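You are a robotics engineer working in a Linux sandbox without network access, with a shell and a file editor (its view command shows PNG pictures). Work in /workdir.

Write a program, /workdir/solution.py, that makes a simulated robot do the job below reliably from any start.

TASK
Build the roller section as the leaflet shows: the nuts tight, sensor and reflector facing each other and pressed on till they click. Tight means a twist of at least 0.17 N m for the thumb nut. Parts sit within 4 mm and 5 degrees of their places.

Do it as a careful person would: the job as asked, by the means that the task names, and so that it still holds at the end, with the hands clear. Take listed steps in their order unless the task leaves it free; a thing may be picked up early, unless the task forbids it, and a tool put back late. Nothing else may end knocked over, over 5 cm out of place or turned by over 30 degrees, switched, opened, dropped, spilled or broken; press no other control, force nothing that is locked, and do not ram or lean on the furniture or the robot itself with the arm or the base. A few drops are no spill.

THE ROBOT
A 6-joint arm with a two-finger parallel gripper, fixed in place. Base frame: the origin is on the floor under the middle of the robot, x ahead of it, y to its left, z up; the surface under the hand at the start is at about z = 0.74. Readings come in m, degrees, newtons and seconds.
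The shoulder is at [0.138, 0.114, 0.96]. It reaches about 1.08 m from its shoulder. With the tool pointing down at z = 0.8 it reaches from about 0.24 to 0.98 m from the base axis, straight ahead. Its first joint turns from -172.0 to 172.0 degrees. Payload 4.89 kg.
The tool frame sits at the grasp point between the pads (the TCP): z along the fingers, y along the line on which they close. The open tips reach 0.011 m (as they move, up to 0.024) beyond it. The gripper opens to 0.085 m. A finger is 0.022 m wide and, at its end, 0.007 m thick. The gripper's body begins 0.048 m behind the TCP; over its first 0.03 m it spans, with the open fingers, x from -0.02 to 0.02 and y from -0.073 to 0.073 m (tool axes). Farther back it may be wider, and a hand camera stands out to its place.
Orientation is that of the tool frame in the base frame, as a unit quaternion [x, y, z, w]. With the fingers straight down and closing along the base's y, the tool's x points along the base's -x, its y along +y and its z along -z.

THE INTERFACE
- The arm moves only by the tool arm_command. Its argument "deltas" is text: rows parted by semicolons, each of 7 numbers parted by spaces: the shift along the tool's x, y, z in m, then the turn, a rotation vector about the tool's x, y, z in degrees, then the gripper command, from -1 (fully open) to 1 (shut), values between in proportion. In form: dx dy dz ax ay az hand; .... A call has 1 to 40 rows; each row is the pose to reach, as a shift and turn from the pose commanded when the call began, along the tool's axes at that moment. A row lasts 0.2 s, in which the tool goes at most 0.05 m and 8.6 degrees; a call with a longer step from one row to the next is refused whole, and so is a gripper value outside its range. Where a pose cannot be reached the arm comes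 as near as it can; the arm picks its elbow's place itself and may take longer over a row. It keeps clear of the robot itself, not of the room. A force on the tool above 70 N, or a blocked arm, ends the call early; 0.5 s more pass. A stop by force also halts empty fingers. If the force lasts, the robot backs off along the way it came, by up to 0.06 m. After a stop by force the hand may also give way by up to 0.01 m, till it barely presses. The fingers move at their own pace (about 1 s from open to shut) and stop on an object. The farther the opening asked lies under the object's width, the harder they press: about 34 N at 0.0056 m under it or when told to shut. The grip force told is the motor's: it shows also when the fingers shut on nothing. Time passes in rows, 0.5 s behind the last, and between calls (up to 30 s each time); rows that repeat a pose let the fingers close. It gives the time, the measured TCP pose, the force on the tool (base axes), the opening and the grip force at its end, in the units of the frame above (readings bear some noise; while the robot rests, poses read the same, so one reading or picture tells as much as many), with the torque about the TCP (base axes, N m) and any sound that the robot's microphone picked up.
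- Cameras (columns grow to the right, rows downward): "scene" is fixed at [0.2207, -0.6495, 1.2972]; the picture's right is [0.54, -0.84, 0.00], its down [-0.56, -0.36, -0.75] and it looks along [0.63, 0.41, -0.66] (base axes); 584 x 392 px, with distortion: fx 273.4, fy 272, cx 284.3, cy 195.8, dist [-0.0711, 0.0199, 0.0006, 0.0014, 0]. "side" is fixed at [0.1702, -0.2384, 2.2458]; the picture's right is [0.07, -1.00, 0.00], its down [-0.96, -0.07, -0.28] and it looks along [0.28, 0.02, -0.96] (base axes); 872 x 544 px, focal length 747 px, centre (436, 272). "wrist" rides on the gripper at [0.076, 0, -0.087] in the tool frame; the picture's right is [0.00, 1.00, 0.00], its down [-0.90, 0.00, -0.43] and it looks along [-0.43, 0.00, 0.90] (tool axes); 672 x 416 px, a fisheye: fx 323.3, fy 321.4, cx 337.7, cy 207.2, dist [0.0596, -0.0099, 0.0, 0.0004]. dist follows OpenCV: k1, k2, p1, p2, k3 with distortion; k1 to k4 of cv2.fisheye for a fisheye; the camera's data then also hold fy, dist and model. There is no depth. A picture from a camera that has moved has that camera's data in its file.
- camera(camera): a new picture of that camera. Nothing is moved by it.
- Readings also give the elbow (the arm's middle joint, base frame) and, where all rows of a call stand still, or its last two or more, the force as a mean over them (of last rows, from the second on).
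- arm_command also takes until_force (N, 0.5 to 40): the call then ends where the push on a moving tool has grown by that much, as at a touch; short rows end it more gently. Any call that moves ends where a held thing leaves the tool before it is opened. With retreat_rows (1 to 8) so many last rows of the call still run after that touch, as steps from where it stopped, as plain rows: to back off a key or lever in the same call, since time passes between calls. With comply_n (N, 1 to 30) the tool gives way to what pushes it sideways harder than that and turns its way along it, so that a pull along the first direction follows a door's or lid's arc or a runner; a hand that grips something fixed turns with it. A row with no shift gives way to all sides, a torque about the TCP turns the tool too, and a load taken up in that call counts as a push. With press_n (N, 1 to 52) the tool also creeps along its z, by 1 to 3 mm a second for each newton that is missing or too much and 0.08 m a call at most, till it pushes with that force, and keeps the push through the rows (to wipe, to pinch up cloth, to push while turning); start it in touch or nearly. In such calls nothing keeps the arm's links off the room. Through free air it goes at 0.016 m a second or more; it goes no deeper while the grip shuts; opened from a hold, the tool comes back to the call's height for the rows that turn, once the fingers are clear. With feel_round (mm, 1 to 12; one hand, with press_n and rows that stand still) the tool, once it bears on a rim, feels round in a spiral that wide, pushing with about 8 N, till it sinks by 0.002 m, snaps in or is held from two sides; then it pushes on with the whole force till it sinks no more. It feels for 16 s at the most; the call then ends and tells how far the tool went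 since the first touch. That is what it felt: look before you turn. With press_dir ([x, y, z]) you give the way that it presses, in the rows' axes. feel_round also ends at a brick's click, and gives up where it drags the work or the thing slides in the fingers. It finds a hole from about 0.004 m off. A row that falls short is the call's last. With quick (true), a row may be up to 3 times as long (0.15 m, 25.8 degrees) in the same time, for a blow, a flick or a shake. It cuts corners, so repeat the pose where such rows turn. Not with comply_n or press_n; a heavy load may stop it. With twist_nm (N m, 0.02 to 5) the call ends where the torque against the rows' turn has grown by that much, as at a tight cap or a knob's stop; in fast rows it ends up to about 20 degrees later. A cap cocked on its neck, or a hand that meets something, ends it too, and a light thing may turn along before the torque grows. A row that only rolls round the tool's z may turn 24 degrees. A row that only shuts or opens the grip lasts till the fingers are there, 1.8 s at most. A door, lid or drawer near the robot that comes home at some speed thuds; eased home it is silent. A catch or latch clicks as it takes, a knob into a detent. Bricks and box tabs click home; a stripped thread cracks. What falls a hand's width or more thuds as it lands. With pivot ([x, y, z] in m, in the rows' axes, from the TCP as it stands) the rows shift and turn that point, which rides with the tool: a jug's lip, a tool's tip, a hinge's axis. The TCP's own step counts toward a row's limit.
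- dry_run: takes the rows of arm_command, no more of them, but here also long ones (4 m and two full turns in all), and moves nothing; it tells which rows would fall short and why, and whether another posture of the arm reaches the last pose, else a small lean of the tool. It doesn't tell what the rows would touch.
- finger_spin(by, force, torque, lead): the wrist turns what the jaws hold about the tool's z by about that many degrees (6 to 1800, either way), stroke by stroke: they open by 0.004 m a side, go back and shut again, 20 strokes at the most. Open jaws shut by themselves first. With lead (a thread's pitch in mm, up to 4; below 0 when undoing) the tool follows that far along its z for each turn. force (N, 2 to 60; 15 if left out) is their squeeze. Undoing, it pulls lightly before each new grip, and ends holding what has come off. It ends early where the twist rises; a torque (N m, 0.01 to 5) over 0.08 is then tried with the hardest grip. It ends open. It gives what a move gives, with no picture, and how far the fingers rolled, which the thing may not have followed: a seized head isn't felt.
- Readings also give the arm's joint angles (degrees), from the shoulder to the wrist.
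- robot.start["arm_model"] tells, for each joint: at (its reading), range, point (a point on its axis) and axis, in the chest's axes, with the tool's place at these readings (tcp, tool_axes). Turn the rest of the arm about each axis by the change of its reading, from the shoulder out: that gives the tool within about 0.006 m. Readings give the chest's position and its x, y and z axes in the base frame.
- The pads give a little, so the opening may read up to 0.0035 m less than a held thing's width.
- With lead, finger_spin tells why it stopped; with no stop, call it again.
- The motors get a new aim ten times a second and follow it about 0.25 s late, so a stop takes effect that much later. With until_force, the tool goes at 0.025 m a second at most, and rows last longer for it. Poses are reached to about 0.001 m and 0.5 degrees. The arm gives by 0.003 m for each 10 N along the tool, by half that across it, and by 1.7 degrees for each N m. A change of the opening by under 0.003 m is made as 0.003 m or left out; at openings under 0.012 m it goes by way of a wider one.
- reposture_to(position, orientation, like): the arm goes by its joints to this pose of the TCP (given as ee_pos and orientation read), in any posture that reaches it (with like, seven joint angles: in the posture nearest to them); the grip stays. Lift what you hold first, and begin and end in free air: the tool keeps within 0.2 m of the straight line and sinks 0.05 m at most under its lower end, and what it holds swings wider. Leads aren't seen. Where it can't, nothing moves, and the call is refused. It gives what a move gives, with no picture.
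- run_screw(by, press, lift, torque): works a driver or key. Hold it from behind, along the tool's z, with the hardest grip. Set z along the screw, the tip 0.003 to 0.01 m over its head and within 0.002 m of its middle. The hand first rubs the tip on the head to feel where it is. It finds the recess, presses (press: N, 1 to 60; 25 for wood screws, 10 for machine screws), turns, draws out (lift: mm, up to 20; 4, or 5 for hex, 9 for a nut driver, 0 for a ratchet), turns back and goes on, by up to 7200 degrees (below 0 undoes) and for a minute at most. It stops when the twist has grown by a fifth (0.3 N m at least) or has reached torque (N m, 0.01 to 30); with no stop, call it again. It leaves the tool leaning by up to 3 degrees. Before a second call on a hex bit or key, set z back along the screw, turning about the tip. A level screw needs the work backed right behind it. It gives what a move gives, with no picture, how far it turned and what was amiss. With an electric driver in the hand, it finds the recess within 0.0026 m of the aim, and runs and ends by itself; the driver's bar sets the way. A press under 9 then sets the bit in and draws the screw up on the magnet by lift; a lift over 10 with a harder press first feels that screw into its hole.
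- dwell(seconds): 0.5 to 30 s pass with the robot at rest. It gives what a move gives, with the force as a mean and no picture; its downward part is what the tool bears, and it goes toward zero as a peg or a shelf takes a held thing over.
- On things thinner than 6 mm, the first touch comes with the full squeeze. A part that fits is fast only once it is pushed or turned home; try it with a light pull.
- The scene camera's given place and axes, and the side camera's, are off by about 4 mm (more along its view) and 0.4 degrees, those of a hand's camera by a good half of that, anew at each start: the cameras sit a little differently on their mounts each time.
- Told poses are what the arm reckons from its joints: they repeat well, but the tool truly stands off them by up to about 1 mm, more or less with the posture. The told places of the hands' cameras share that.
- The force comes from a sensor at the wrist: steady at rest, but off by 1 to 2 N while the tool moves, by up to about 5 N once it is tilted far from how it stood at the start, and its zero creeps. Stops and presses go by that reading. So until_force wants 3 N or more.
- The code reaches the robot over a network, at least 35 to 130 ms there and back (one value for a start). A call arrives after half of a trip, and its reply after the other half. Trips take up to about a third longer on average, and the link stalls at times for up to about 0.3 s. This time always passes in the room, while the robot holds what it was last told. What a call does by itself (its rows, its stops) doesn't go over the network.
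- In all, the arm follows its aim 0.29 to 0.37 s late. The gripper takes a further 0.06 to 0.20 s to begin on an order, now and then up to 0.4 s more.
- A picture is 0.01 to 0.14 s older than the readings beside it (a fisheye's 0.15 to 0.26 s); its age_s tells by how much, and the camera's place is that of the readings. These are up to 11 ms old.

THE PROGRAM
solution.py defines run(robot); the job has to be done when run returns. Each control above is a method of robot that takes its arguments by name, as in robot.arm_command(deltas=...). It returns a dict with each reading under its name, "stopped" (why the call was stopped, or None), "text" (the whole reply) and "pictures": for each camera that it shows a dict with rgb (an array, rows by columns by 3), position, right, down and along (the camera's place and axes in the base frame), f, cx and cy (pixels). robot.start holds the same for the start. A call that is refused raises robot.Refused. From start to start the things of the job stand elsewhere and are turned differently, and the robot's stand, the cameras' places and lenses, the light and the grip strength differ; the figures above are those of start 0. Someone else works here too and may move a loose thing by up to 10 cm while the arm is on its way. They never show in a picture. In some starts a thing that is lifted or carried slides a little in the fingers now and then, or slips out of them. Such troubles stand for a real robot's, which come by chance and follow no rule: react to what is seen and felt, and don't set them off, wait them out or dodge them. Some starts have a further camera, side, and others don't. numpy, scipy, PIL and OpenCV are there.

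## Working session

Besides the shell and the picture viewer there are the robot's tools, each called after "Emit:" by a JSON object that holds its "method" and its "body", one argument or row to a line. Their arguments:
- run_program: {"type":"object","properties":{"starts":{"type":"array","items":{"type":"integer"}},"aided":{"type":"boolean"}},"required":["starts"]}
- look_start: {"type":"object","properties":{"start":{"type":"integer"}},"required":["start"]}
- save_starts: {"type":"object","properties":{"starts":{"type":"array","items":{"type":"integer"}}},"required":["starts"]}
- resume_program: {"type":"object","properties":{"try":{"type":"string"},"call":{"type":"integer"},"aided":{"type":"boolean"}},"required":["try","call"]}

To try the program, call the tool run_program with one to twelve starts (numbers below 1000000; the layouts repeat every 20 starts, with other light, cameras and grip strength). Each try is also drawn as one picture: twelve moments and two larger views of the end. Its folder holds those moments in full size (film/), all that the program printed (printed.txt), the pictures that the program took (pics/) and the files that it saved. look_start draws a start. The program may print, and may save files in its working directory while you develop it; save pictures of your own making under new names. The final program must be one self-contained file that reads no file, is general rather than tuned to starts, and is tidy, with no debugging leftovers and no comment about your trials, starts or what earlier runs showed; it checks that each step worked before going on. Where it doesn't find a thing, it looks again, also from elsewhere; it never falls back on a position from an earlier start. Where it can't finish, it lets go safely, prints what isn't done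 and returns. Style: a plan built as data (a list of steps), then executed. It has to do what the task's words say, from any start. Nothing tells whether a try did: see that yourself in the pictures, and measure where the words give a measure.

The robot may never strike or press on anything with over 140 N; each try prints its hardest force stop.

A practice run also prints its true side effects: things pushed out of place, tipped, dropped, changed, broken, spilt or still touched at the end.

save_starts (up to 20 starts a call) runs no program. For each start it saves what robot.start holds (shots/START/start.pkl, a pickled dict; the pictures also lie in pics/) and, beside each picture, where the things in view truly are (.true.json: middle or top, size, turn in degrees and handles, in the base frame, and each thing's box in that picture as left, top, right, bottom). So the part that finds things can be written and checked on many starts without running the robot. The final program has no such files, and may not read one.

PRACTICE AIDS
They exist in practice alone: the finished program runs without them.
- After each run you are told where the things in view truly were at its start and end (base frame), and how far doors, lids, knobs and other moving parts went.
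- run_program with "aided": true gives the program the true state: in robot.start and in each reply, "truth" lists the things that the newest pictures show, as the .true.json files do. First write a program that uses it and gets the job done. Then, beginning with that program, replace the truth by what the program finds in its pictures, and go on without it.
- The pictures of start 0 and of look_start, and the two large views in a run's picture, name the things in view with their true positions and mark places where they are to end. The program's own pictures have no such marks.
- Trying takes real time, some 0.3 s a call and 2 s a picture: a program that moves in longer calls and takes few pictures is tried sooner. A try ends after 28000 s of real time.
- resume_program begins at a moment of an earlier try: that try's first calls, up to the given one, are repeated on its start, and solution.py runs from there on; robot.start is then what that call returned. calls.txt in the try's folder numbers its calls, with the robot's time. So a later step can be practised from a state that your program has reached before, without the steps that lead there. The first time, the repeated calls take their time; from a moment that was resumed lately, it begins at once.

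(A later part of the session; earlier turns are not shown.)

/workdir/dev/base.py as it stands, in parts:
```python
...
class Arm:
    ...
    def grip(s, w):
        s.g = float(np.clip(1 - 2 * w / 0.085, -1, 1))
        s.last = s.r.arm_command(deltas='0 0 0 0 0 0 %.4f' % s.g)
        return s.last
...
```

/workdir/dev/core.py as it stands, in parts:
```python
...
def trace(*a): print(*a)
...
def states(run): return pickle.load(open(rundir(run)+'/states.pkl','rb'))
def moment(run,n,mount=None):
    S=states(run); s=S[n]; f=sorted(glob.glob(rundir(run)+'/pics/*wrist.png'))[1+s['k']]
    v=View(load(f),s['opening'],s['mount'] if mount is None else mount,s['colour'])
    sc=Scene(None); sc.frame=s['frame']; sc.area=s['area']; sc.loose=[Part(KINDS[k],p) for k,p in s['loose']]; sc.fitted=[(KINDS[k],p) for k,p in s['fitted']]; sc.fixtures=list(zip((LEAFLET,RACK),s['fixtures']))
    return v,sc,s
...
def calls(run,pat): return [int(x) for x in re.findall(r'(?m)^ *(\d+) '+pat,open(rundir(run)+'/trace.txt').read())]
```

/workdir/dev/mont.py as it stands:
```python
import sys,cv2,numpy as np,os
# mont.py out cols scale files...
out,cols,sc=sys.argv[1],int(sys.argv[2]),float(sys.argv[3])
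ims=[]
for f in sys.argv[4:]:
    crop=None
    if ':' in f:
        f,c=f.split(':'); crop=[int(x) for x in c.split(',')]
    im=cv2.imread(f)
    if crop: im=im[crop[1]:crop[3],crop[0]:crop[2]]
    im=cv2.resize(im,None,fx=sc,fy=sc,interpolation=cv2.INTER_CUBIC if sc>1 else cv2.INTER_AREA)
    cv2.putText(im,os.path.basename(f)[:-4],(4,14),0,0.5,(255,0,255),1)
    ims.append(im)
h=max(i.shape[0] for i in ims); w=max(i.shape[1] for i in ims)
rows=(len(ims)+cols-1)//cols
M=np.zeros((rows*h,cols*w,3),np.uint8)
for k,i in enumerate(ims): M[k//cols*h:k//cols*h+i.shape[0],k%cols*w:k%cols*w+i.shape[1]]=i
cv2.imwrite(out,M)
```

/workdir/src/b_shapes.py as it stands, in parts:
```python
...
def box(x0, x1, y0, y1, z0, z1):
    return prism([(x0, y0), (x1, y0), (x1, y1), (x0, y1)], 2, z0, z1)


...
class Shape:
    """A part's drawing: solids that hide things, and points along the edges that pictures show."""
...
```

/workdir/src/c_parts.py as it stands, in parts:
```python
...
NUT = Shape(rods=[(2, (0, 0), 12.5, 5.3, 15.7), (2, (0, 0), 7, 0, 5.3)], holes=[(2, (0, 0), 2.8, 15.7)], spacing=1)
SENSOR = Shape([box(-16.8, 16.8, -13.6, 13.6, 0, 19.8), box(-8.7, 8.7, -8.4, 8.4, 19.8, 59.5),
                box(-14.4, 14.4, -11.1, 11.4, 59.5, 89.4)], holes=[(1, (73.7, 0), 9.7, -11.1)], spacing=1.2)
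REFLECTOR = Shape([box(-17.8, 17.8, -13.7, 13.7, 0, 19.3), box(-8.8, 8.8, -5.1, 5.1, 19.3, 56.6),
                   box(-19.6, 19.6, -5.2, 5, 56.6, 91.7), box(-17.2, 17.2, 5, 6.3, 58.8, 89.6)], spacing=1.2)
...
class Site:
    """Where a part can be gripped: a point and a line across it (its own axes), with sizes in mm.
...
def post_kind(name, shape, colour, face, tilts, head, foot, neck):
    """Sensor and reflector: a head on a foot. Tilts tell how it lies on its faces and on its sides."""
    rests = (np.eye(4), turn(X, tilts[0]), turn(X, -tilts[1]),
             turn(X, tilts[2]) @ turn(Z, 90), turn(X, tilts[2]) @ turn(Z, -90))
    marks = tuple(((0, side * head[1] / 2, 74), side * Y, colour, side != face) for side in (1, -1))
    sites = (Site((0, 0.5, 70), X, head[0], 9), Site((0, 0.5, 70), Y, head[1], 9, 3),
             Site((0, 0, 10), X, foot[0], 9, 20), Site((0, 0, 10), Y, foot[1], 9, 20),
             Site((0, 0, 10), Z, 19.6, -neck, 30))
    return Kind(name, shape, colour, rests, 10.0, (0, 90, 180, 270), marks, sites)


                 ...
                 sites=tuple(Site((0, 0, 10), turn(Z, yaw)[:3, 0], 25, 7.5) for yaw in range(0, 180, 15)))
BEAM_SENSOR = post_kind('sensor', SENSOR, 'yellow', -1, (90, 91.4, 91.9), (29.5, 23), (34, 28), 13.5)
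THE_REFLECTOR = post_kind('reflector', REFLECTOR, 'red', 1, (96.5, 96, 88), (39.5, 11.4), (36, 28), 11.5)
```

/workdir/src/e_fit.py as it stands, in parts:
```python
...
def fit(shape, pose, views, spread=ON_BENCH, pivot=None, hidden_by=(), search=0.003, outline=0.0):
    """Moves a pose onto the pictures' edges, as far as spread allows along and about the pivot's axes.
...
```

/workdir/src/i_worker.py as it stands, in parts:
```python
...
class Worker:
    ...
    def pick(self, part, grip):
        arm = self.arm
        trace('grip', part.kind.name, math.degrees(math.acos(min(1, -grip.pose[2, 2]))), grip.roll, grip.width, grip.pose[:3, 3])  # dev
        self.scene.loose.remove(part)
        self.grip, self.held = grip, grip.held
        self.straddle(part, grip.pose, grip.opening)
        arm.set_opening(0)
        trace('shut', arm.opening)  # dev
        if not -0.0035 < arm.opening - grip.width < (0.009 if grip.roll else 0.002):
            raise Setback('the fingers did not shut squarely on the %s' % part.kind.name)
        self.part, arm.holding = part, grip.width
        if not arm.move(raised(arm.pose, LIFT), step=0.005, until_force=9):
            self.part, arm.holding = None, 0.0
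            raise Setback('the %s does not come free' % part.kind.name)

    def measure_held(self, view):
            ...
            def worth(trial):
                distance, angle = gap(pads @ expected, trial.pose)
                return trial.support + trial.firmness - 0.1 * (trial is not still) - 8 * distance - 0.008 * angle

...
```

View /workdir/v/a.png

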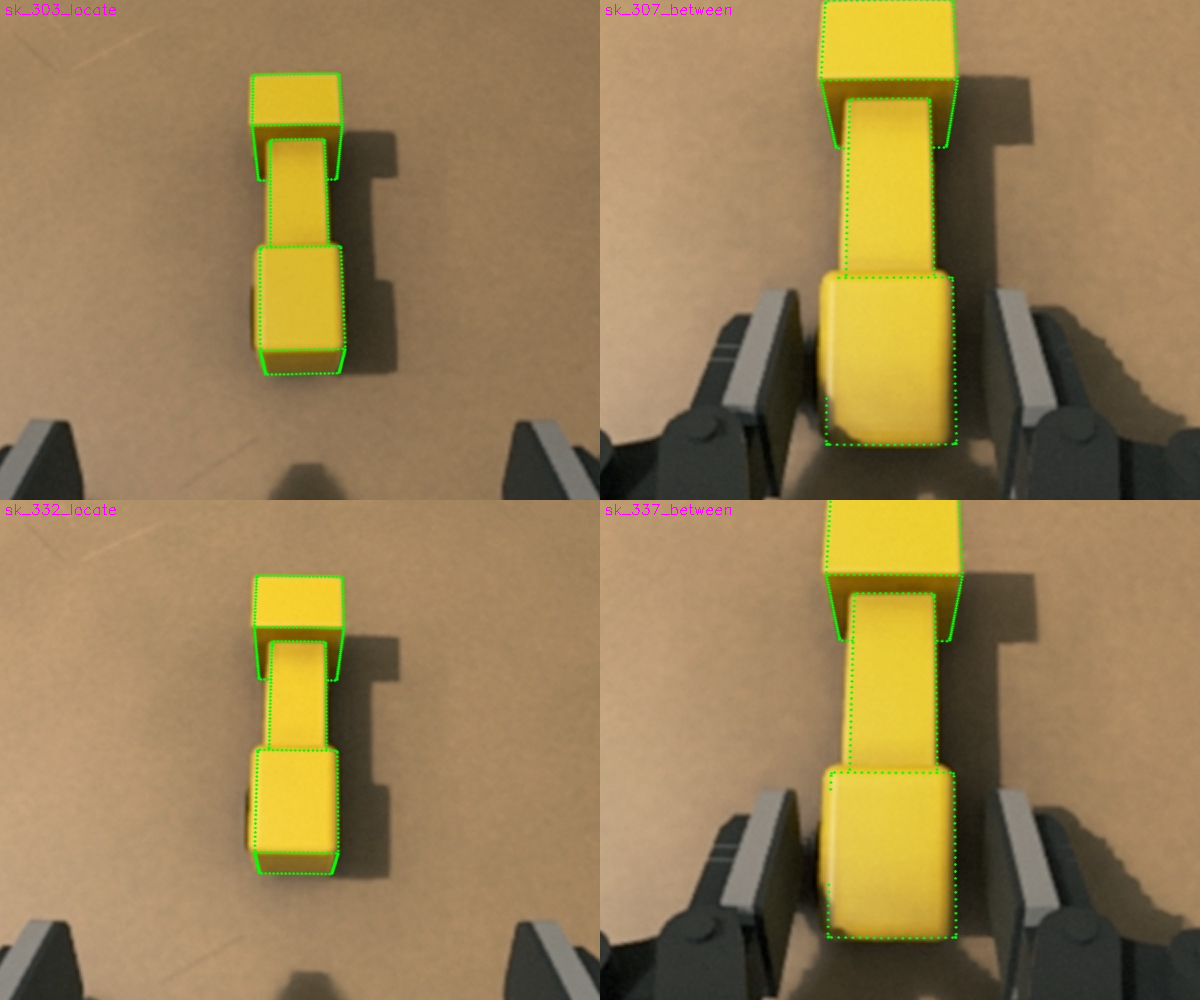

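```bash
cd /workdir; grep -h -B9 -A8 "touch side guide.* 3\.[0-9]*\]" runs/016*/trace.txt | cut -c1-200; grep -l "touch side guide.* 3\.[0-9]*\]" runs/016*/trace.txt; grep -A1 SLID runs/016*/trace.txt | cut -c1-260; sed -n '/^ *9[4-9]/p;/^10[0-9]/p' runs/016_start10/trace.txt | cut -c1-200
```

```text
147 grip side guide 0.00522 0 0.005 [0.7585 -0.3141 0.7736]
154    >  {'until_force': 8} t 332.0 [0.7582, -0.3141, 0.7735] F (-0.4 0 1.2) T (-0.01 -0.09 0.02) o 0.0203 ()
155 between side guide [0.2398 0.0325 0.0938] 0.018 0.979 0.825 0.803
156 shut 0.0047
157    >  {'until_force': 9} t 336.4 [0.7582, -0.3142, 0.8131] F (-0.8 0.7 -0.1) T (-0.12 -0.15 -0.02) o 0.0047 ()
159 held side guide [0.53 -0.2 0.01 0.49 -0 -2.18] 0.416 0.1 [2.87 -0.09 13.94 2.02 -35.43 -3.39] 0.791 0.723 SLID
159    true side guide [1.48 0.32 17.42] tilt 1 mine [2.8 0.06 12.33]
159 frame [0.0182 0.201 0.1809 -0.046 -0.59 0.4091] 0.724 0.672
163    >  {'until_force': 5} t 350.1 [0.5673, -0.0196, 0.8379] F (-0.2 1.1 2.4) T (-0.41 -0.11 0.07) o 0.0047 (stopped in row 11 (touch))
163 touch side guide [-0.03 0.8 3.25]
166 frame [-0.0231 -0.1529 -0.0662 0.6525 -0.2018 0.373] 0.701 0.705
166 seated side guide [-0.47 0.52 0.5 6.34 -3.49 -2.67] 0.983 0.687 0.694
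166 STEP thumb nut 1
168 judged thumb nut [-0.062 0.7104 -0.0185] 0.935 0.8 0.806
168 grip thumb nut 0.000289 0 0.025 [0.6431 -0.3918 0.7664]
172    >  {'until_force': 8} t 368.5 [0.6436, -0.3923, 0.7664] F (0.1 -0.4 1) T (0.01 0.01 0.03) o 0.0405 ()
173 between thumb nut [-0.0025 0.1359 0.0066] 0.000841 0.93 0.622 0.536
174 shut 0.0249
runs/016_start10/trace.txt
runs/016_start10/trace.txt:159 held side guide [0.53 -0.2 0.01 0.49 -0 -2.18] 0.416 0.1 [2.87 -0.09 13.94 2.02 -35.43 -3.39] 0.791 0.723 SLID
runs/016_start10/trace.txt-159    true side guide [1.48 0.32 17.42] tilt 1 mine [2.8 0.06 12.33]
--
runs/016_start10/trace.txt:215 held thumb nut [0.2814 -0.0601 0.1864 -0.302 1.321 -0.0809] 0.363 0.286 [-0.57 0.2 1.09 0.02 111.3 0] 0.698 0.586 SLID
runs/016_start10/trace.txt-215    true thumb nut [1.159 0.1594 0.6698] tilt 0 mine [-0.0402 0.2026 1.126]
--
runs/016_start11/trace.txt:273 held thumb nut [-0.4293 -0.4259 0.119 0.0865 -0.5961 0.0499] 0.581 0.457 [-0.07 -0.31 -0.23 -0.02 -225.8 -0.01] 0.677 0.606 SLID
runs/016_start11/trace.txt-273    true thumb nut [0.865 0.0325 0.2204] tilt 0 mine [-1.59 -0.31 -0.65]
--
runs/016_start18/trace.txt: 31 held brake roller [0.82 0.44 0.65 -0 -3.21 0.85] 0.687 0.293 [1.73 0.45 1 -0.05 -3.75 0.56] 0.75 0.609 SLID
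runs/016_start18/trace.txt- 31    true brake roller [0.3651 -0.3749 0.959] tilt 90 mine [1.74 0.45 1]
--
runs/016_start18/trace.txt: 46 held steel roller [0.63 0.44 -0.43 0 5.32 -0.56] 0.706 0.318 [1.56 0.45 -0.52 0 7.28 -0.49] 0.743 0.525 SLID
runs/016_start18/trace.txt- 46    true steel roller [0.335 -0.607 -0.0383] tilt 90 mine [1.53 0.45 -0.52]
--
runs/016_start18/trace.txt: 63 held steel roller [0.77 0.44 -0.88 0 8.39 -3.34] 0.683 0.43 [0.79 0.93 2.91 -0.18 -35.99 2.01] 0.628 0.63 SLID
runs/016_start18/trace.txt- 63    true steel roller [0.0102 0.0995 -0.44] tilt 90 mine [0.94 0.93 2.92]
--
runs/016_start18/trace.txt: 81 held steel roller [0.19 0.81 -0.72 0 7.42 -0.51] 0.695 0.335 [0.8727 0.7752 -1.413 -0.0193 -0.0327 0.4455] 0.73 0.493 SLID
runs/016_start18/trace.txt- 81    true steel roller [-0.3574 -0.3475 0.56] tilt 90 mine [0.8728 0.7751 -1.413]
--
runs/016_start18/trace.txt: 97 held steel roller [0.3929 0.6519 -0.0608 -0.0001 0.515 0.9993] 0.705 0.317 [1.2 0.61 -0.56 -0.15 -9.61 1.77] 0.726 0.506 SLID
runs/016_start18/trace.txt- 97    true steel roller [-0.019 -0.3216 0.8598] tilt 90 mine [1.242 0.6111 -0.5641]
--
runs/016_start18/trace.txt:176 held thumb nut [0.5979 0.651 0.2263 0.2968 0.8074 0] 0.612 0.546 [-0.55 0.84 1.85 -0.05 -9.99 -0] 0.663 0.611 SLID
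runs/016_start18/trace.txt-176    true thumb nut [0.7766 -0.3402 -0.2492] tilt 1 mine [-0.58 0.84 1.85]
--
runs/016_start18/trace.txt:304 held reflector [1.177 0.5199 -0.3385 -0.861 1.315 0.2459] 0.44 0.178 [3.48 0.57 -0.22 -0.68 -14.46 -0.35] 0.693 0.662 SLID
runs/016_start18/trace.txt-304    true reflector [1.01 -0.53 2.4] tilt 0 mine [3.14 0.58 -0.22]
--
runs/016_start5/trace.txt: 90 held steel roller [0.15 0.82 0.86 -0 -2.96 0.26] 0.679 0.298 [1.148 0.8233 1.477 -0.0093 -1.428 0.1066] 0.793 0.789 SLID
runs/016_start5/trace.txt- 90    true steel roller [0.92 -0.11 1.56] tilt 90 mine [1.154 0.8232 1.477]
--
runs/016_start5/trace.txt:152 held steel roller [0.0466 0.7772 0.2695 -0 -0.1835 0.8844] 0.733 0.295 [1.02 0.78 0.54 0.04 3.5 0.84] 0.821 0.77 SLID
runs/016_start5/trace.txt-152    true steel roller [1.192 -0.1502 1.061] tilt 90 mine [1.005 0.7845 0.5358]
--
runs/016_start5/trace.txt:168 held side guide [-0.9 0.68 -0.36 0.83 3.52 -5.16] 0.753 0.39 [-1.65 0.73 -1.54 -0.15 -5.89 -5.38] 0.781 0.607 SLID
runs/016_start5/trace.txt-168    true side guide [-0.69 -0.47 2.82] tilt 2 mine [-1.71 0.98 -1.8]
--
runs/016_start5/trace.txt:272 held thumb nut [0.28 0.29 -0.1 -0.07 2.5 0.04] 0.525 0.491 [1.3 0.4 -1.79 0.13 24.7 -0.07] 0.616 0.593 SLID
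runs/016_start5/trace.txt-272    true thumb nut [1.242 -0.0621 -0.2151] tilt 0 mine [1.47 0.4 -1.82]
--
runs/016_start5/trace.txt:286 held thumb nut [-1.18 0.66 -0.48 0.07 -2.28 -0] 0.627 0.574 [-0.14 0.56 -1.99 0.1 -3.64 -0] 0.713 0.602 SLID
runs/016_start5/trace.txt-286    true thumb nut [0.51 -0.41 -2.85] tilt 1 mine [-0.15 0.56 -1.99]
--
runs/016_start5/trace.txt:321 held sensor [0.9 0.16 0.12 3.84 1.6 -1.42] 0.67 0.583 [1.27 0.14 0.34 3.65 -7.59 -1.27] 0.712 0.648 SLID
runs/016_start5/trace.txt-321    true beam sensor [-0.0736 -0.0614 1.233] tilt 1 mine [1.083 0.0368 0.4332]
--
runs/016_start5/trace.txt:375 held reflector [0.09 0.54 0.12 -1.26 1.71 0.22] 0.261 0.0382 [1.82 0.6 6.76 0.3 -9.64 -0.05] 0.746 0.74 SLID
runs/016_start5/trace.txt-375    true reflector [0.87 -0.69 7.11] tilt 0 mine [1.59 0.59 6.76]
 94 held steel roller [-0.43 0.46 -0.23 -0 5.85 0.65] 0.826 0.747 [-0.43 0.46 -0.23 -0 5.85 0.65] 0.826 0.747 
 94    true steel roller [-1.203 -0.0592 1.06] tilt 90 mine [-0.4532 0.4644 -0.2268]
 94 frame [0.3905 -0.1136 0.2126 -0.7974 -0.3492 0.659] 0.758 0.737
 96    >  {'until_force': 5} t 216.8 [0.6509, -0.0654, 0.7915] F (-1.7 0.3 3.9) T (-0.01 0.03 0) o 0.0296 (stopped in row 11 (touch))
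 96 touch steel roller [-0.0163 -0.3358 0.9385]
 99 frame [-0.1881 0.06 -0.1652 -0.1156 0.7219 -0.4785] 0.706 0.649
 99 seated steel roller [-0.07 -0.4 3.95 -18.55 0 -2.75] 0.849 0.683 0.611
109 seated steel roller [0.3324 -0.1798 1.177 -0.9327 -0 -0.3995] 0.829 0.649 0.646
109 STEP steel roller 4
```

```bash
cd /workdir/runs; python3 ../dev/mont.py /workdir/v/a.png 3 1.3 016_start10/sk_215_held.jpg:522,380,822,680 016_start11/sk_273_held.jpg:522,380,822,680 016_start5/sk_272_held.jpg:522,380,822,680 016_start10/sk_211_between.jpg:522,380,822,680 016_start18/sk_176_held.jpg:522,380,822,680 016_start10/sk_249_held.jpg:522,380,822,680; grep -A7 "^273 held" 016_start11/trace.txt | cut -c1-200; grep -h "held thumb" 016*/trace.txt | awk '{print $1,$11,$12,$19,$20,$21}' | tr '\n' ';'
```

```text
273 held thumb nut [-0.4293 -0.4259 0.119 0.0865 -0.5961 0.0499] 0.581 0.457 [-0.07 -0.31 -0.23 -0.02 -225.8 -0.01] 0.677 0.606 SLID
273    true thumb nut [0.865 0.0325 0.2204] tilt 0 mine [-1.59 -0.31 -0.65]
275    >  {'until_force': 4} t 586.1 [0.6287, -0.4432, 0.7665] F (0.5 -1.4 2.1) T (0.18 0.02 0.08) o 0.024 (stopped in row 18 (touch))
275 put down [0.5666 0.5203 0.5433]
279 judged thumb nut [0.4475 0.0577 -0.017] 0.75 0.316 0.29
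279 found [2.18 -2.88 0.01] [-0 -0 1] 0.978 0.806
281 judged thumb nut [-0.0992 0.0563 0.0085] 0.969 0.814 0.834
281 grip thumb nut 6.42e-05 0 0.025 [0.6371 -0.4578 0.7664]
177 0.562 0.569 0.562 0.569 ;196 0.684 0.596 0.684 0.596 ;215 0.363 0.286 0.698 0.586 SLID;231 0.672 0.583 0.672 0.583 ;249 0.681 0.571 0.681 0.571 ;266 0.666 0.575 0.666 0.575 ;179 0.689 0.556 0.689 0.556 ;195 0.682 0.571 0.682 0.571 ;254 0.69 0.587 0.69 0.587 ;273 0.581 0.457 0.677 0.606 SLID;289 0.676 0.54 0.676 0.54 ;176 0.612 0.546 0.663 0.611 SLID;198 0.6 0.479 0.6 0.479 ;216 0.618 0.556 0.618 0.556 ;235 0.648 0.607 0.648 0.607 ;237 0.657 0.585 0.657 0.585 ;255 0.68 0.578 0.68 0.578 ;272 0.525 0.491 0.616 0.593 SLID;286 0.627 0.574 0.713 0.602 SLID;305 0.685 0.592 0.685 0.592 ;
```

View /workdir/v/a.png

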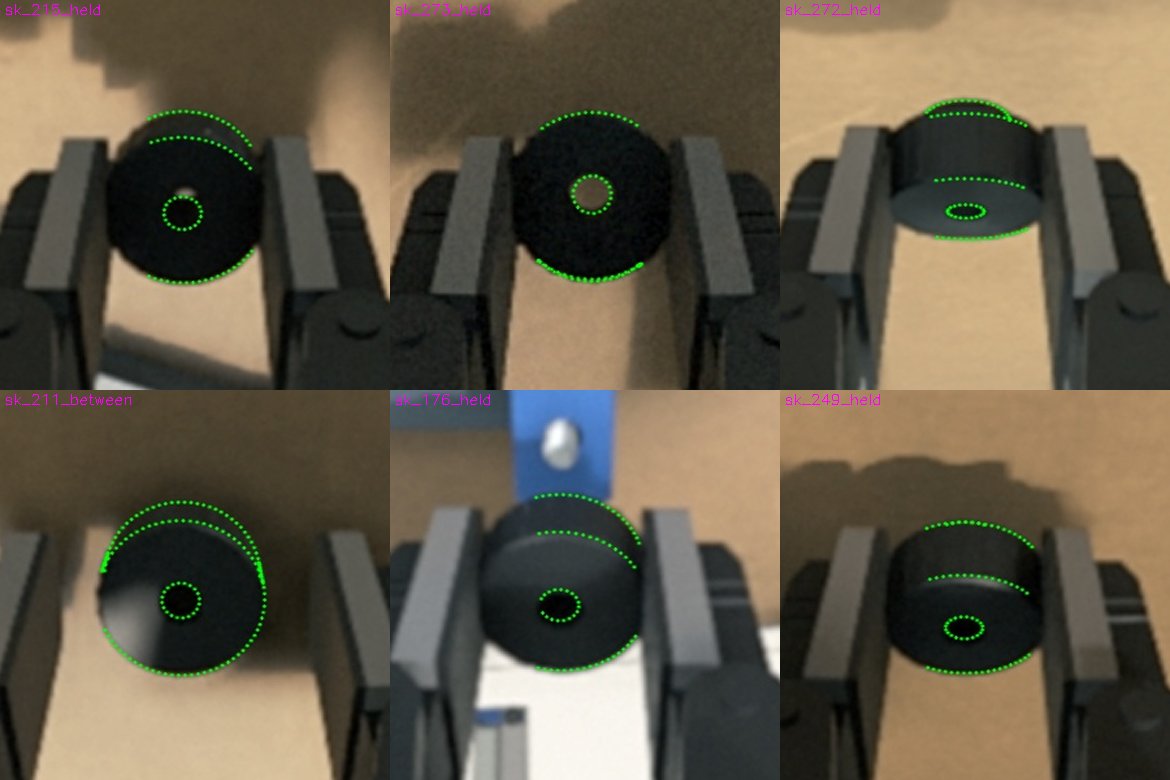

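```bash
cd /workdir/dev; export OMP_NUM_THREADS=1; cat > t_sens.py <<'E'
from core import *
data=[]
for run in ['016_start10','016_start5','016_start11','016_start18']:
    S=states(run); ns=sorted(S)
    for n in calls(run,'between sensor'):
        v,sc,s=moment(run,n); data.append((run,n,v,s['tool']@s['held']))
    for n in calls(run,'judged sensor'):
        v,sc,s=moment(run,n); data.append((run,n,v,[p.pose for p in sc.loose if p.kind is BEAM_SENSOR][0]))
def mk(p):
    fx,fy,fz,nx,ny,hx,y0,y1,z0,z1,lz,lr,ly=p
    return Shape([box(-fx,fx,-fy,fy,0,fz),box(-nx,nx,-ny,ny,fz,z0),box(-hx,hx,y0,y1,z0,z1)],[(1,(lz,0),lr,ly,y0)],spacing=1.2)
def score(sh): return np.array([fit(sh,p,[v]).support for _,_,v,p in data])
print('old',score(SENSOR).round(2),score(SENSOR).mean())
p=np.array([16.8,13.6,19.8,8.7,8.4,14.4,-11.6,11.6,59.5,89.4,73.7,9.7,-13.7]); best=score(mk(p)).mean(); print(best)
for st in (0.5,0.25):
  for i in range(len(p)):
    for d in (st,-st):
        while True:
            q=p.copy(); q[i]+=d; s=score(mk(q)).mean()
            if s>best+0.001: p,best=q,s
            else: break
  print(p,best)
print(score(mk(p)).round(2))
E
time python3 t_sens.py
```

```text
old [0.59 0.71 0.66 0.56 0.55 0.58 0.65 0.64 0.63 0.62 0.59 0.61 0.52 0.67 0.52 0.65 0.48 0.6  0.54 0.65] 0.6007912841291203
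0.5682481835145146
[ 16.8  13.6  19.8   9.2   8.9  14.4 -11.6  10.6  58.5  89.9  73.2   9.7 -13.7] 0.6172982423882167
[ 16.8   13.6   20.05   8.95   9.15  14.4  -11.6   10.35  58.5   89.9   73.2    9.7  -13.45] 0.6304725847547965
[0.7  0.66 0.63 0.68 0.66 0.63 0.66 0.64 0.72 0.59 0.69 0.61 0.65 0.61 0.67 0.62 0.55 0.5  0.59 0.54]
real	0m33.180s
user	0m31.707s
sys	0m0.218s
```

```bash
cd /workdir; python3 - <<'E'
p='src/c_parts.py'; s=open(p).read()
a=s.index('SENSOR = Shape('); b=s.index('REFLECTOR = Shape')
s=s[:a]+'''SENSOR = Shape([box(-16.8, 16.8, -13.6, 13.6, 0, 20), box(-8.9, 8.9, -8.9, 8.9, 20, 58.5),
                box(-14.4, 14.4, -11.3, 11.1, 58.5, 89.8)], [(1, (73.4, 0), 9.7, -13.5, -11.3)], spacing=1.2)
'''+s[b:]
s=s.replace("sites = (Site((0, 0.5, 70), X, head[0], 9), Site((0, 0.5, 70), Y, head[1], 9, 3),","sites = (Site((0, 0, 70), X, head[0], 9), Site((0, 0.75 * face, 70), Y, head[1], 9, 12),")
s=s.replace("(29.5, 23), (34, 28)","(30, 25.6), (34, 28)")
open(p,'w').write(s)
p='src/i_worker.py'; s=open(p).read()
s=s.replace("(0.009 if grip.roll else 0.002)","(0.009 if grip.roll else 0.003)").replace("- 0.008 * angle","- 0.01 * angle")
open(p,'w').write(s)
E
grep -h -A1 "grip \(sensor\|refl\)" runs/01[236]*/trace.txt | grep -v '^--' | head -0; python3 - <<'E'
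import re,glob,collections
D=collections.defaultdict(list)
for f in glob.glob('/workdir/runs/01[236]*/trace.txt'):
    g=None
    for l in open(f):
        m=re.match(r' *\d+ grip (\D+) (\S+) (\S+) (\S+) \[',l)
        if m: g=(m[1],m[4],m[3])
        m=re.match(r' *\d+ shut (\S+)',l)
        if m and g: D[g].append(float(m[1]))
for k in sorted(D): print(k,len(D[k]),min(D[k]),max(D[k]))
E
dev/mk
```

```text
('brake roller', '0.03', '0') 22 0.0294 0.0299
('reflector', '0.0196', '0') 2 0.0204 0.0205
('reflector', '0.0395', '0') 36 0.0399 0.0401
('sensor', '0.0196', '0') 1 0.0199 0.0199
('sensor', '0.023', '0') 3 0.0256 0.0256
('sensor', '0.0295', '0') 35 0.0299 0.0301
('side guide', '0.005', '-15') 1 0.0048 0.0048
('side guide', '0.005', '0') 43 0.0047 0.0053
('side guide', '0.005', '15') 1 0.0048 0.0048
('steel roller', '0.03', '0') 87 0.0294 0.03
('thumb nut', '0.025', '0') 87 0.0239 0.025
```

Emit:
{"method": "run_program", "body": {
  "starts": [10,3,6,7]
}}

```text
start 10: the program ran to its end; ended at 1556 s after 431 calls; force stops 0; side effects: none; picture: runs/017_start10/film.png
truly, at the start (base frame, m): roller frame middle [0.652, -0.065, 0.77], turned -92.0 degrees; steel roller middle [0.68, 0.364, 0.764], turned -90.0 degrees; steel roller middle [0.68, 0.214, 0.764], turned -90.0 degrees; steel roller middle [0.68, 0.166, 0.764], turned -90.0 degrees; brake roller middle [0.68, 0.314, 0.764], turned -90.0 degrees; steel roller middle [0.68, 0.264, 0.764], turned -90.0 degrees; side guide middle [0.677, -0.255, 0.755], turned -4.0 degrees; side guide middle [0.714, -0.308, 0.755], turned 2.0 degrees; thumb nut middle [0.938, -0.373, 0.748], turned 38.0 degrees; thumb nut middle [0.79, -0.57, 0.748], turned 161.0 degrees; thumb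 nut middle [0.644, -0.393, 0.748], turned 88.0 degrees; thumb nut middle [0.585, -0.591, 0.748], turned -60.0 degrees; beam sensor middle [0.659, -0.484, 0.754], turned -70.0 degrees; reflector middle [0.545, -0.467, 0.751], turned -20.0 degrees
truly, at the end (base frame, m): roller frame middle [0.651, -0.065, 0.77], turned -92.0 degrees; steel roller middle [0.649, -0.165, 0.779], turned -92.0 degrees; steel roller middle [0.653, -0.015, 0.779], turned -92.0 degrees; steel roller middle [0.655, 0.035, 0.779], turned -92.0 degrees; brake roller middle [0.651, -0.115, 0.779], turned -92.0 degrees; steel roller middle [0.652, -0.065, 0.779], turned -92.0 degrees; side guide middle [0.745, -0.069, 0.802], turned -92.0 degrees; side guide middle [0.558, -0.062, 0.802], turned 88.0 degrees; thumb nut middle [0.749, 0.062, 0.801], turned 20.0 degrees; thumb nut middle [0.74, -0.198, 0.801], turned 121.0 degrees; thumb nut middle [0.563, 0.068, 0.801], turned 33.0 degrees; thumb nut middle [0.554, -0.192, 0.801], turned -73.0 degrees; beam sensor middle [0.775, -0.069, 0.797], turned -92.0 degrees; reflector middle [0.527, -0.061, 0.798], turned -92.0 degrees
The roller section is built.

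start 3: the program ran to its end; ended at 1487 s after 452 calls; force stops 0; side effects: none; picture: runs/017_start3/film.png
truly, at the start (base frame, m): roller frame middle [0.697, -0.138, 0.77], turned -80.0 degrees; steel roller middle [0.68, 0.264, 0.764], turned -90.0 degrees; steel roller middle [0.68, 0.114, 0.764], turned -90.0 degrees; steel roller middle [0.68, 0.066, 0.764], turned -90.0 degrees; brake roller middle [0.68, 0.214, 0.764], turned -90.0 degrees; steel roller middle [0.68, 0.164, 0.764], turned -90.0 degrees; side guide middle [0.651, -0.357, 0.755], turned 3.0 degrees; side guide middle [0.694, -0.405, 0.755], turned 1.0 degrees; thumb nut middle [0.875, -0.37, 0.748], turned -79.0 degrees; thumb nut middle [0.66, -0.568, 0.748], turned -157.0 degrees; thumb nut middle [0.717, -0.501, 0.748], turned -47.0 degrees; thumb nut middle [0.604, -0.535, 0.748], turned 154.0 degrees; beam sensor middle [0.925, -0.496, 0.754], turned -57.0 degrees; reflector middle [0.814, -0.613, 0.751], turned -50.0 degrees
truly, at the end (base frame, m): roller frame middle [0.696, -0.14, 0.77], turned -80.0 degrees; steel roller middle [0.715, -0.238, 0.779], turned -80.0 degrees; steel roller middle [0.688, -0.091, 0.779], turned -80.0 degrees; steel roller middle [0.679, -0.041, 0.779], turned -80.0 degrees; brake roller middle [0.705, -0.189, 0.779], turned -80.0 degrees; steel roller middle [0.697, -0.14, 0.779], turned -79.0 degrees; side guide middle [0.788, -0.123, 0.802], turned -80.0 degrees; side guide middle [0.605, -0.156, 0.802], turned 100.0 degrees; thumb nut middle [0.582, -0.029, 0.801], turned -105.0 degrees; thumb nut middle [0.811, -0.251, 0.801], turned 172.0 degrees; thumb nut middle [0.628, -0.284, 0.801], turned -87.0 degrees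; thumb nut middle [0.764, 0.005, 0.801], turned 170.0 degrees; beam sensor middle [0.818, -0.118, 0.797], turned -78.0 degrees; reflector middle [0.574, -0.162, 0.798], turned -80.0 degrees
The roller section is built.

start 6: the program ran to its end; ended at 1562 s after 413 calls; force stops 0; side effects: none; picture: runs/017_start6/film.png
truly, at the start (base frame, m): roller frame middle [0.576, -0.188, 0.77], turned 169.0 degrees; steel roller middle [0.58, 0.214, 0.764], turned -90.0 degrees; steel roller middle [0.58, 0.064, 0.764], turned -90.0 degrees; steel roller middle [0.58, 0.016, 0.764], turned -90.0 degrees; brake roller middle [0.58, 0.164, 0.764], turned -90.0 degrees; steel roller middle [0.58, 0.114, 0.764], turned -90.0 degrees; side guide middle [0.571, -0.413, 0.755], turned -1.0 degrees; side guide middle [0.562, -0.497, 0.755], turned 5.0 degrees; thumb nut middle [0.545, -0.647, 0.748], turned -40.0 degrees; thumb nut middle [0.567, -0.699, 0.748], turned -142.0 degrees; thumb nut middle [0.826, -0.568, 0.748], turned 49.0 degrees; thumb nut middle [0.76, -0.554, 0.748], turned 129.0 degrees; beam sensor middle [0.593, -0.565, 0.754], turned -85.0 degrees; reflector middle [0.462, -0.611, 0.751], turned 118.0 degrees; leaflet middle [0.903, -0.208, 0.873], turned -85.0 degrees
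truly, at the end (base frame, m): roller frame middle [0.573, -0.189, 0.77], turned 170.0 degrees; steel roller middle [0.475, -0.171, 0.779], turned 170.0 degrees; steel roller middle [0.622, -0.199, 0.779], turned 170.0 degrees; steel roller middle [0.672, -0.207, 0.779], turned 170.0 degrees; brake roller middle [0.524, -0.18, 0.779], turned 170.0 degrees; steel roller middle [0.573, -0.189, 0.779], turned 170.0 degrees; side guide middle [0.556, -0.281, 0.802], turned 170.0 degrees; side guide middle [0.589, -0.097, 0.802], turned -10.0 degrees; thumb nut middle [0.461, -0.074, 0.801], turned -100.0 degrees; thumb nut middle [0.429, -0.257, 0.801], turned 156.0 degrees; thumb nut middle [0.685, -0.303, 0.801], turned -15.0 degrees; thumb nut middle [0.717, -0.12, 0.801], turned 65.0 degrees; beam sensor middle [0.551, -0.311, 0.797], turned 171.0 degrees; reflector middle [0.595, -0.067, 0.798], turned 171.0 degrees; leaflet middle [0.903, -0.208, 0.873], turned -85.0 degrees
The roller section is built.

start 7: the program ran to its end; ended at 1364 s after 369 calls; force stops 0; side effects: none; picture: runs/017_start7/film.png
truly, at the start (base frame, m): roller frame middle [0.587, -0.008, 0.77], turned -95.0 degrees; steel roller middle [0.58, 0.414, 0.764], turned -90.0 degrees; steel roller middle [0.58, 0.264, 0.764], turned -90.0 degrees; steel roller middle [0.58, 0.216, 0.764], turned -90.0 degrees; brake roller middle [0.58, 0.364, 0.764], turned -90.0 degrees; steel roller middle [0.58, 0.314, 0.764], turned -90.0 degrees; side guide middle [0.545, -0.203, 0.755], turned 0.0 degrees; side guide middle [0.587, -0.277, 0.755], turned -14.0 degrees; thumb nut middle [0.779, -0.367, 0.748], turned -109.0 degrees; thumb nut middle [0.596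, -0.449, 0.748], turned 59.0 degrees; thumb nut middle [0.429, -0.483, 0.748], turned -139.0 degrees; thumb nut middle [0.665, -0.402, 0.748], turned 17.0 degrees; beam sensor middle [0.586, -0.535, 0.754], turned 39.0 degrees; reflector middle [0.422, -0.318, 0.751], turned 20.0 degrees; leaflet middle [0.888, -0.036, 0.873], turned -80.0 degrees
truly, at the end (base frame, m): roller frame middle [0.586, -0.007, 0.77], turned -95.0 degrees; steel roller middle [0.578, -0.107, 0.779], turned -95.0 degrees; steel roller middle [0.591, 0.043, 0.779], turned -95.0 degrees; steel roller middle [0.595, 0.092, 0.779], turned -95.0 degrees; brake roller middle [0.582, -0.058, 0.779], turned -95.0 degrees; steel roller middle [0.586, -0.008, 0.779], turned -95.0 degrees; side guide middle [0.679, -0.015, 0.802], turned -95.0 degrees; side guide middle [0.493, 0.001, 0.802], turned 85.0 degrees; thumb nut middle [0.69, 0.114, 0.801], turned -109.0 degrees; thumb nut middle [0.481, -0.128, 0.801], turned 45.0 degrees; thumb nut middle [0.666, -0.145, 0.801], turned -152.0 degrees; thumb nut middle [0.505, 0.131, 0.801], turned -11.0 degrees; beam sensor middle [0.709, -0.019, 0.797], turned -95.0 degrees; reflector middle [0.462, 0.004, 0.798], turned -96.0 degrees
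The roller section is built.
```

```bash
cd /workdir; dev/st 017; sed -n '/STEP tightening nut 1/,/STEP thumb nut 2/p' runs/017_start3/trace.txt | cut -c1-520; sed -n '/touch sensor/,/STEP refl/p' runs/017_start3/trace.txt | cut -c1-420; grep -c "NOT TAKEN" runs/017*/trace.txt; grep -h "feel_round" runs/01[67]*/trace.txt | cut -c1-330 | sed 's/ t [0-9.]* \[[^]]*\]//'
```

```text
between reflector    9 -0.57/0.13/0.26 -0.56/0.038/1.6 -0.3/-0.094/0.085 0.038/0.19/0.49 0.98/0.99/1 0.62/0.7/0.78 0.58/0.65/0.75
between roller      20 -0.27/-0.079/0.18 -0.38/0.086/0.57 -0.19/-0.032/0.25 0.024/0.063/0.4 0.74/0.81/0.99 0.66/0.72/0.8 0.59/0.69/0.75
between sensor       9 -0.58/-0.077/0.4 -0.2/0.089/0.42 -0.16/0.079/0.23 0.044/0.21/0.73 0.88/0.97/0.98 0.48/0.6/0.75 0.35/0.57/0.75
between side guide   8 -0.13/0.094/0.22 -0.32/0.065/0.54 0.017/0.051/0.082 0.0043/0.015/0.084 0.98/0.99/0.99 0.78/0.83/0.86 0.64/0.71/0.83
between thumb nut   35 -0.36/-0.038/0.76 -0.31/0.21/0.51 -0.013/0.027/0.084 0.00011/0.00067/0.0037 0.7/0.96/0.99 0.4/0.7/0.77 0.39/0.65/0.76
frame              139 -3.1/-0.022/0.7 -2.9/0.013/1.8 -0.5/0.01/0.6 -0.97/-0.027/1.6 -1/-0.078/1.1 -2.8/0.0099/11 0.58/0.73/0.84 0.51/0.7/0.81
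held    reflector    9 -0.51/0.28/1.5 -0.47/0.23/1.1 -0.42/0.07/0.75 -11/-4/6 0.23/0.72/0.79 0.2/0.68/0.76 0.23/0.72/0.79 0.2/0.68/0.76
held    roller      20 -0.58/0.07/0.7 -0.35/0.33/0.98 -0.86/0.2/1.4 -3.3/0.99/6.5 0.48/0.78/0.85 0.24/0.71/0.82 0.71/0.79/0.85 0.57/0.72/0.82
held    sensor       9 -1.3/-0.17/0.9 -0.63/0.12/0.71 -0.53/0.03/0.96 -3.2/7.8/13 0.53/0.59/0.75 0.46/0.54/0.72 0.55/0.69/0.75 0.48/0.62/0.72
held    side guide   8 -1.3/-0.15/1.2 -0.32/0.69/1 -0.25/-0.12/0.11 -2.1/0.61/2.4 0.5/0.74/0.81 0.24/0.62/0.67 0.68/0.77/0.82 0.52/0.64/0.82
held    thumb nut   22 -1.2/0.02/0.65 -0.41/0.26/0.86 -0.2/0.038/0.24 -0.96/0.21/2.4 0.52/0.66/0.71 0.48/0.56/0.65 0.63/0.7/0.77 0.51/0.59/0.76
judged  reflector    9 -0.63/0.053/0.96 -0.24/-0.0061/1 -0.18/-0.048/0.1 0.98/0.99/1 0.57/0.65/0.75 0.52/0.61/0.72
judged  roller      20 -1/-0.34/0.52 -0.4/0.22/2.1 -0.079/0.039/0.24 0.72/0.79/0.99 0.57/0.68/0.75 0.55/0.68/0.73
judged  sensor       9 -0.52/0.41/1.2 -0.29/0.3/0.74 -0.068/-0.028/0.14 0.95/0.96/0.98 0.52/0.63/0.71 0.45/0.58/0.69
judged  side guide   8 -0.7/-0.02/0.38 0.059/0.21/0.33 -0.018/0.061/0.14 0.97/0.99/1 0.82/0.87/0.89 0.75/0.81/0.84
judged  thumb nut   19 -0.53/0.15/0.55 -0.32/0.31/0.77 -0.02/0.0076/0.032 0.94/0.98/0.99 0.63/0.77/0.82 0.58/0.75/0.82
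mount                4 0.7/0.74/0.75 0.72/0.74/0.77
rolled              48 2e+02/9e+02/1.1e+03
seated  reflector    4 0.25/0.29/0.41 -0.44/-0.33/-0.08 -0.61/0.27/1.1 -16/-7.5/-4.9 -4.5/-2.8/0.74 -9.3/4/17 0.99/0.99/1 0.68/0.73/0.8 0.67/0.69/0.8
seated  roller      21 -0.31/0.11/0.53 -0.47/0.01/0.63 -0.72/1.1/3.1 -27/-2.1/11 0/0/0 -4.4/-0.29/2.8 0.83/0.85/1 0.63/0.8/0.85 0.56/0.69/0.81
seated  sensor       4 0.01/0.15/0.33 0.12/0.6/1.1 -0.82/-0.79/0.01 -4.1/1.7/3.5 -3.2/-1.4/-0.23 6.8/12/15 0.97/0.97/0.98 0.56/0.58/0.62 0.44/0.54/0.56
seated  side guide   8 -0.65/0.08/0.92 -0.19/0.24/0.68 -0.2/0.56/2.5 0.52/6.5/10 -23/-1.2/0.85 -5/-2.6/-0.43 0.96/0.98/0.99 0.56/0.72/0.81 0.56/0.69/0.71
seated  thumb nut   32 -0.51/-0.12/0.44 -1.9/-0.14/0.52 -1.5/-0.14/0.62 -13/-5.2/1.5 -6.6/-1.2/4.3 0/0/0 0.66/0.83/0.93 0.62/0.7/0.78 0.55/0.68/0.78
touch   reflector    4 -0.02/0.29/0.41 -0.44/0.1/0.24 1.2/1.9/2.3
touch   roller      20 -0.45/0.15/0.62 -0.57/0.049/0.32 -0.53/0.51/1.6
touch   sensor       4 -0.36/0.035/0.57 -0.05/-0.0061/0.04 0.47/0.75/2.5
touch   side guide   8 -0.079/0.091/0.63 -0.58/0.038/0.55 -1.5/-0.44/3.2
touch   thumb nut   19 -0.59/0.041/0.42 -0.45/0.05/0.63 -1/-0.57/2.9
187 STEP tightening nut 1
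189 frame [-0.0058 -0.1473 0.0433 -0.0398 -0.1 -0.1605] 0.735 0.739
189 on stud [-0.15 -0.13 6.12] 0.688 0.663
194    >  {'until_force': 8} t 384.0 [0.5833, -0.0246, 0.8274] F (0.6 -0.4 0.1) T (0.04 0.09 0.03) o 0.0404 ()
195 between thumb nut [-0.2812 0.2445 0.0373] 0.00367 0.713 0.654 0.641
196    > finger_spin {'by': 1800, 'force': 15, 'torque': 0.25, 'lead': 0.8} t 449.3 [0.583, -0.0258, 0.8237] F (0.4 -0.1 -0.3) T (0.02 0.05 0.03) o 0.0376 (fingers rolled: 1050.0 strokes: 7)
196 rolled 1050.0
197    > finger_spin {'by': 1800, 'force': 15, 'torque': 0.25, 'lead': 0.8} t 511.5 [0.5834, -0.0259, 0.8223] F (0.7 -0.3 0.2) T (0.02 0.14 0.01) o 0.0376 (fingers rolled: 900.0 strokes: 6)
197 rolled 900.0
198    > finger_spin {'by': 1800, 'force': 15, 'torque': 0.25, 'lead': 0.8} t 546.4 [0.5836, -0.0258, 0.8224] F (0.1 -0.4 0) T (0.04 0.01 0.01) o 0.0376 (fingers rolled: 228.0 strokes: 4 stopped: the twist at the wrist rose to the torque asked for)
198 rolled 228.0
201 frame [-0.082 0.0167 0.0341 0.0494 -0.2065 -0.2543] 0.712 0.643
201 seated thumb nut [0.19 0.09 -0.76 -6.79 1.01 0] 0.657 0.708 0.67
201 STEP thumb nut 2
372 touch sensor [0.2479 0.0206 0.4693]
373    >  {'press_n': 22, 'feel_round': 3} t 1322.2 [0.82, -0.117, 0.8373] F (0.5 -1.2 7.8) T (0.11 0.19 0.01) o 0.03 (the tool went since the first touch: [-0.0001, -0.0006, -0.0007])
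374    >  {'press_n': 24} t 1325.2 [0.8195, -0.1169, 0.8362] F (-5.2 1 23.2) T (0.04 0.22 -0.07) o 0.03 (heard: snap)
374 pressed [-4.32 0.68 21.63] snap
375    >  {'press_n': 2} t 1327.5 [0.8194, -0.1168, 0.8362] F (0.4 -0.6 0.2) T (-0.08 -0.04 -0.03) o 0.03 ()
378 frame [-0.0419 0.2069 -0.3875 -0.5064 -0.6222 0.6601] 0.582 0.511
378 seated sensor [0.33 0.4 -0.81 -4.09 -2.12 15.46] 0.97 0.564 0.443
378 STEP reflector
runs/017_start10/trace.txt:0
runs/017_start3/trace.txt:0
runs/017_start6/trace.txt:3
runs/017_start7/trace.txt:0
333    >  {'press_n': 22, 'feel_round': 3} F (-3.2 3.2 8.8) T (0.29 0.22 0) o 0.03 (the tool went since the first touch: [0.0009, -0.0011, -0.0001])
393    >  {'press_n': 22, 'feel_round': 3} F (-4.8 2.7 9) T (0.26 0.44 0.07) o 0.04 (the tool went since the first touch: [0.0006, -0.0007, -0.0001])
272    >  {'press_n': 22, 'feel_round': 3} F (-4.5 -2.4 10.3) T (-0.22 0.21 0.06) o 0.03 (the tool went since the first touch: [0.0013, 0.0007, -0.0001])
309    >  {'press_n': 22, 'feel_round': 3} F (0.6 1.2 1.3) T (-0.06 -0.03 0.01) o 0.0399 (the tool went since the first touch: [0.0005, 0.0008, -0.0019] heard: snap stopped in row 2: it sank and bears again, or is held from two sides; the commanded pose is now the measured one)
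341    >  {'press_n': 22, 'feel_round': 3} F (5.1 -1.2 -3.7) T (-0.16 0.3 -0.13) o 0.0304 (the tool went since the first touch: [-0.0037, 0.0003, -0.0014] heard: snap stopped in row 2: it sank and bears again, or is held from two sides; the commanded pose is now the measured one)
379    >  {'press_n': 22, 'feel_round': 3} F (-3.7 -5.2 10.1) T (-0.5 0.28 0.07) o 0.04 (the tool went since the first touch: [0.0011, 0.0008, -0.0002])
193    >  {'press_n': 8, 'feel_round': 4} F (-0.7 0.3 0.4) T (0.07 -0.05 0.04) o 0.0249 (the tool went since the first touch: [-0.0013, 0.0, -0.0024] stopped in row 2: it sank and bears again, or is held from two sides; the commanded pose is now the measured one)
379    >  {'press_n': 22, 'feel_round': 3} F (-5.1 1.7 8.5) T (-0.02 0.23 0.01) o 0.03 (the tool went since the first touch: [0.0054, -0.0017, -0.0017])
423    >  {'press_n': 22, 'feel_round': 3} F (1.6 3 0.1) T (-0.24 -0.09 0.01) o 0.0401 (the tool went since the first touch: [-0.0012, 0.0002, -0.0022] heard: snap stopped in row 2: it sank and bears again, or is held from two sides; the commanded pose is now the measured one)
373    >  {'press_n': 22, 'feel_round': 3} F (0.5 -1.2 7.8) T (0.11 0.19 0.01) o 0.03 (the tool went since the first touch: [-0.0001, -0.0006, -0.0007])
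443    >  {'press_n': 22, 'feel_round': 3} F (-2.1 9.3 7.3) T (0.76 0.16 0.1) o 0.04 (the tool went since the first touch: [0.0006, -0.0017, -0.0008])
190    >  {'press_n': 8, 'feel_round': 4} F (0.3 0.1 1.1) T (-0.04 0.08 0.02) o 0.0248 (the tool went since the first touch: [-0.0008, -0.0004, 0.0] stopped in row 2: it sank and bears again, or is held from two sides; the commanded pose is now the measured one)
201    >  {'press_n': 8, 'feel_round': 4} F (-0.5 -0.2 1.3) T (-0.03 0.05 0.02) o 0.0248 (the tool went since the first touch: [-0.0024, -0.001, 0.0] stopped in row 2: it sank and bears again, or is held from two sides; the commanded pose is now the measured one)
265    >  {'press_n': 8, 'feel_round': 4} F (1.4 -0.6 0.4) T (0.11 0.04 0.04) o 0.0244 (the tool went since the first touch: [0.0005, -0.0002, 0.0] stopped in row 2: it sank and bears again, or is held from two sides; the commanded pose is now the measured one)
364    >  {'press_n': 22, 'feel_round': 3} F (-3.1 -0.9 10.7) T (0.09 0.46 -0.03) o 0.03 (the tool went since the first touch: [-0.0002, -0.0003, -0.0003])
404    >  {'press_n': 22, 'feel_round': 3} F (1.1 1.4 8.4) T (0.29 0.12 -0.11) o 0.04 (the tool went since the first touch: [-0.0023, -0.0003, -0.0002])
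328    >  {'press_n': 22, 'feel_round': 3} F (-1.4 -0.4 0.6) T (-0.01 -0.02 -0.02) o 0.0299 (the tool went since the first touch: [0.0001, 0.0004, -0.0015] heard: snap stopped in row 2: it sank and bears again, or is held from two sides; the commanded pose is now the measured one)
361    >  {'press_n': 22, 'feel_round': 3} F (-3.3 -6.7 0.4) T (0.39 -0.24 -0.29) o 0.0405 (the tool went since the first touch: [-0.0001, 0.0015, -0.0016] heard: snap stopped in row 2: it sank and bears again, or is held from two sides; the commanded pose is now the measured one)
```

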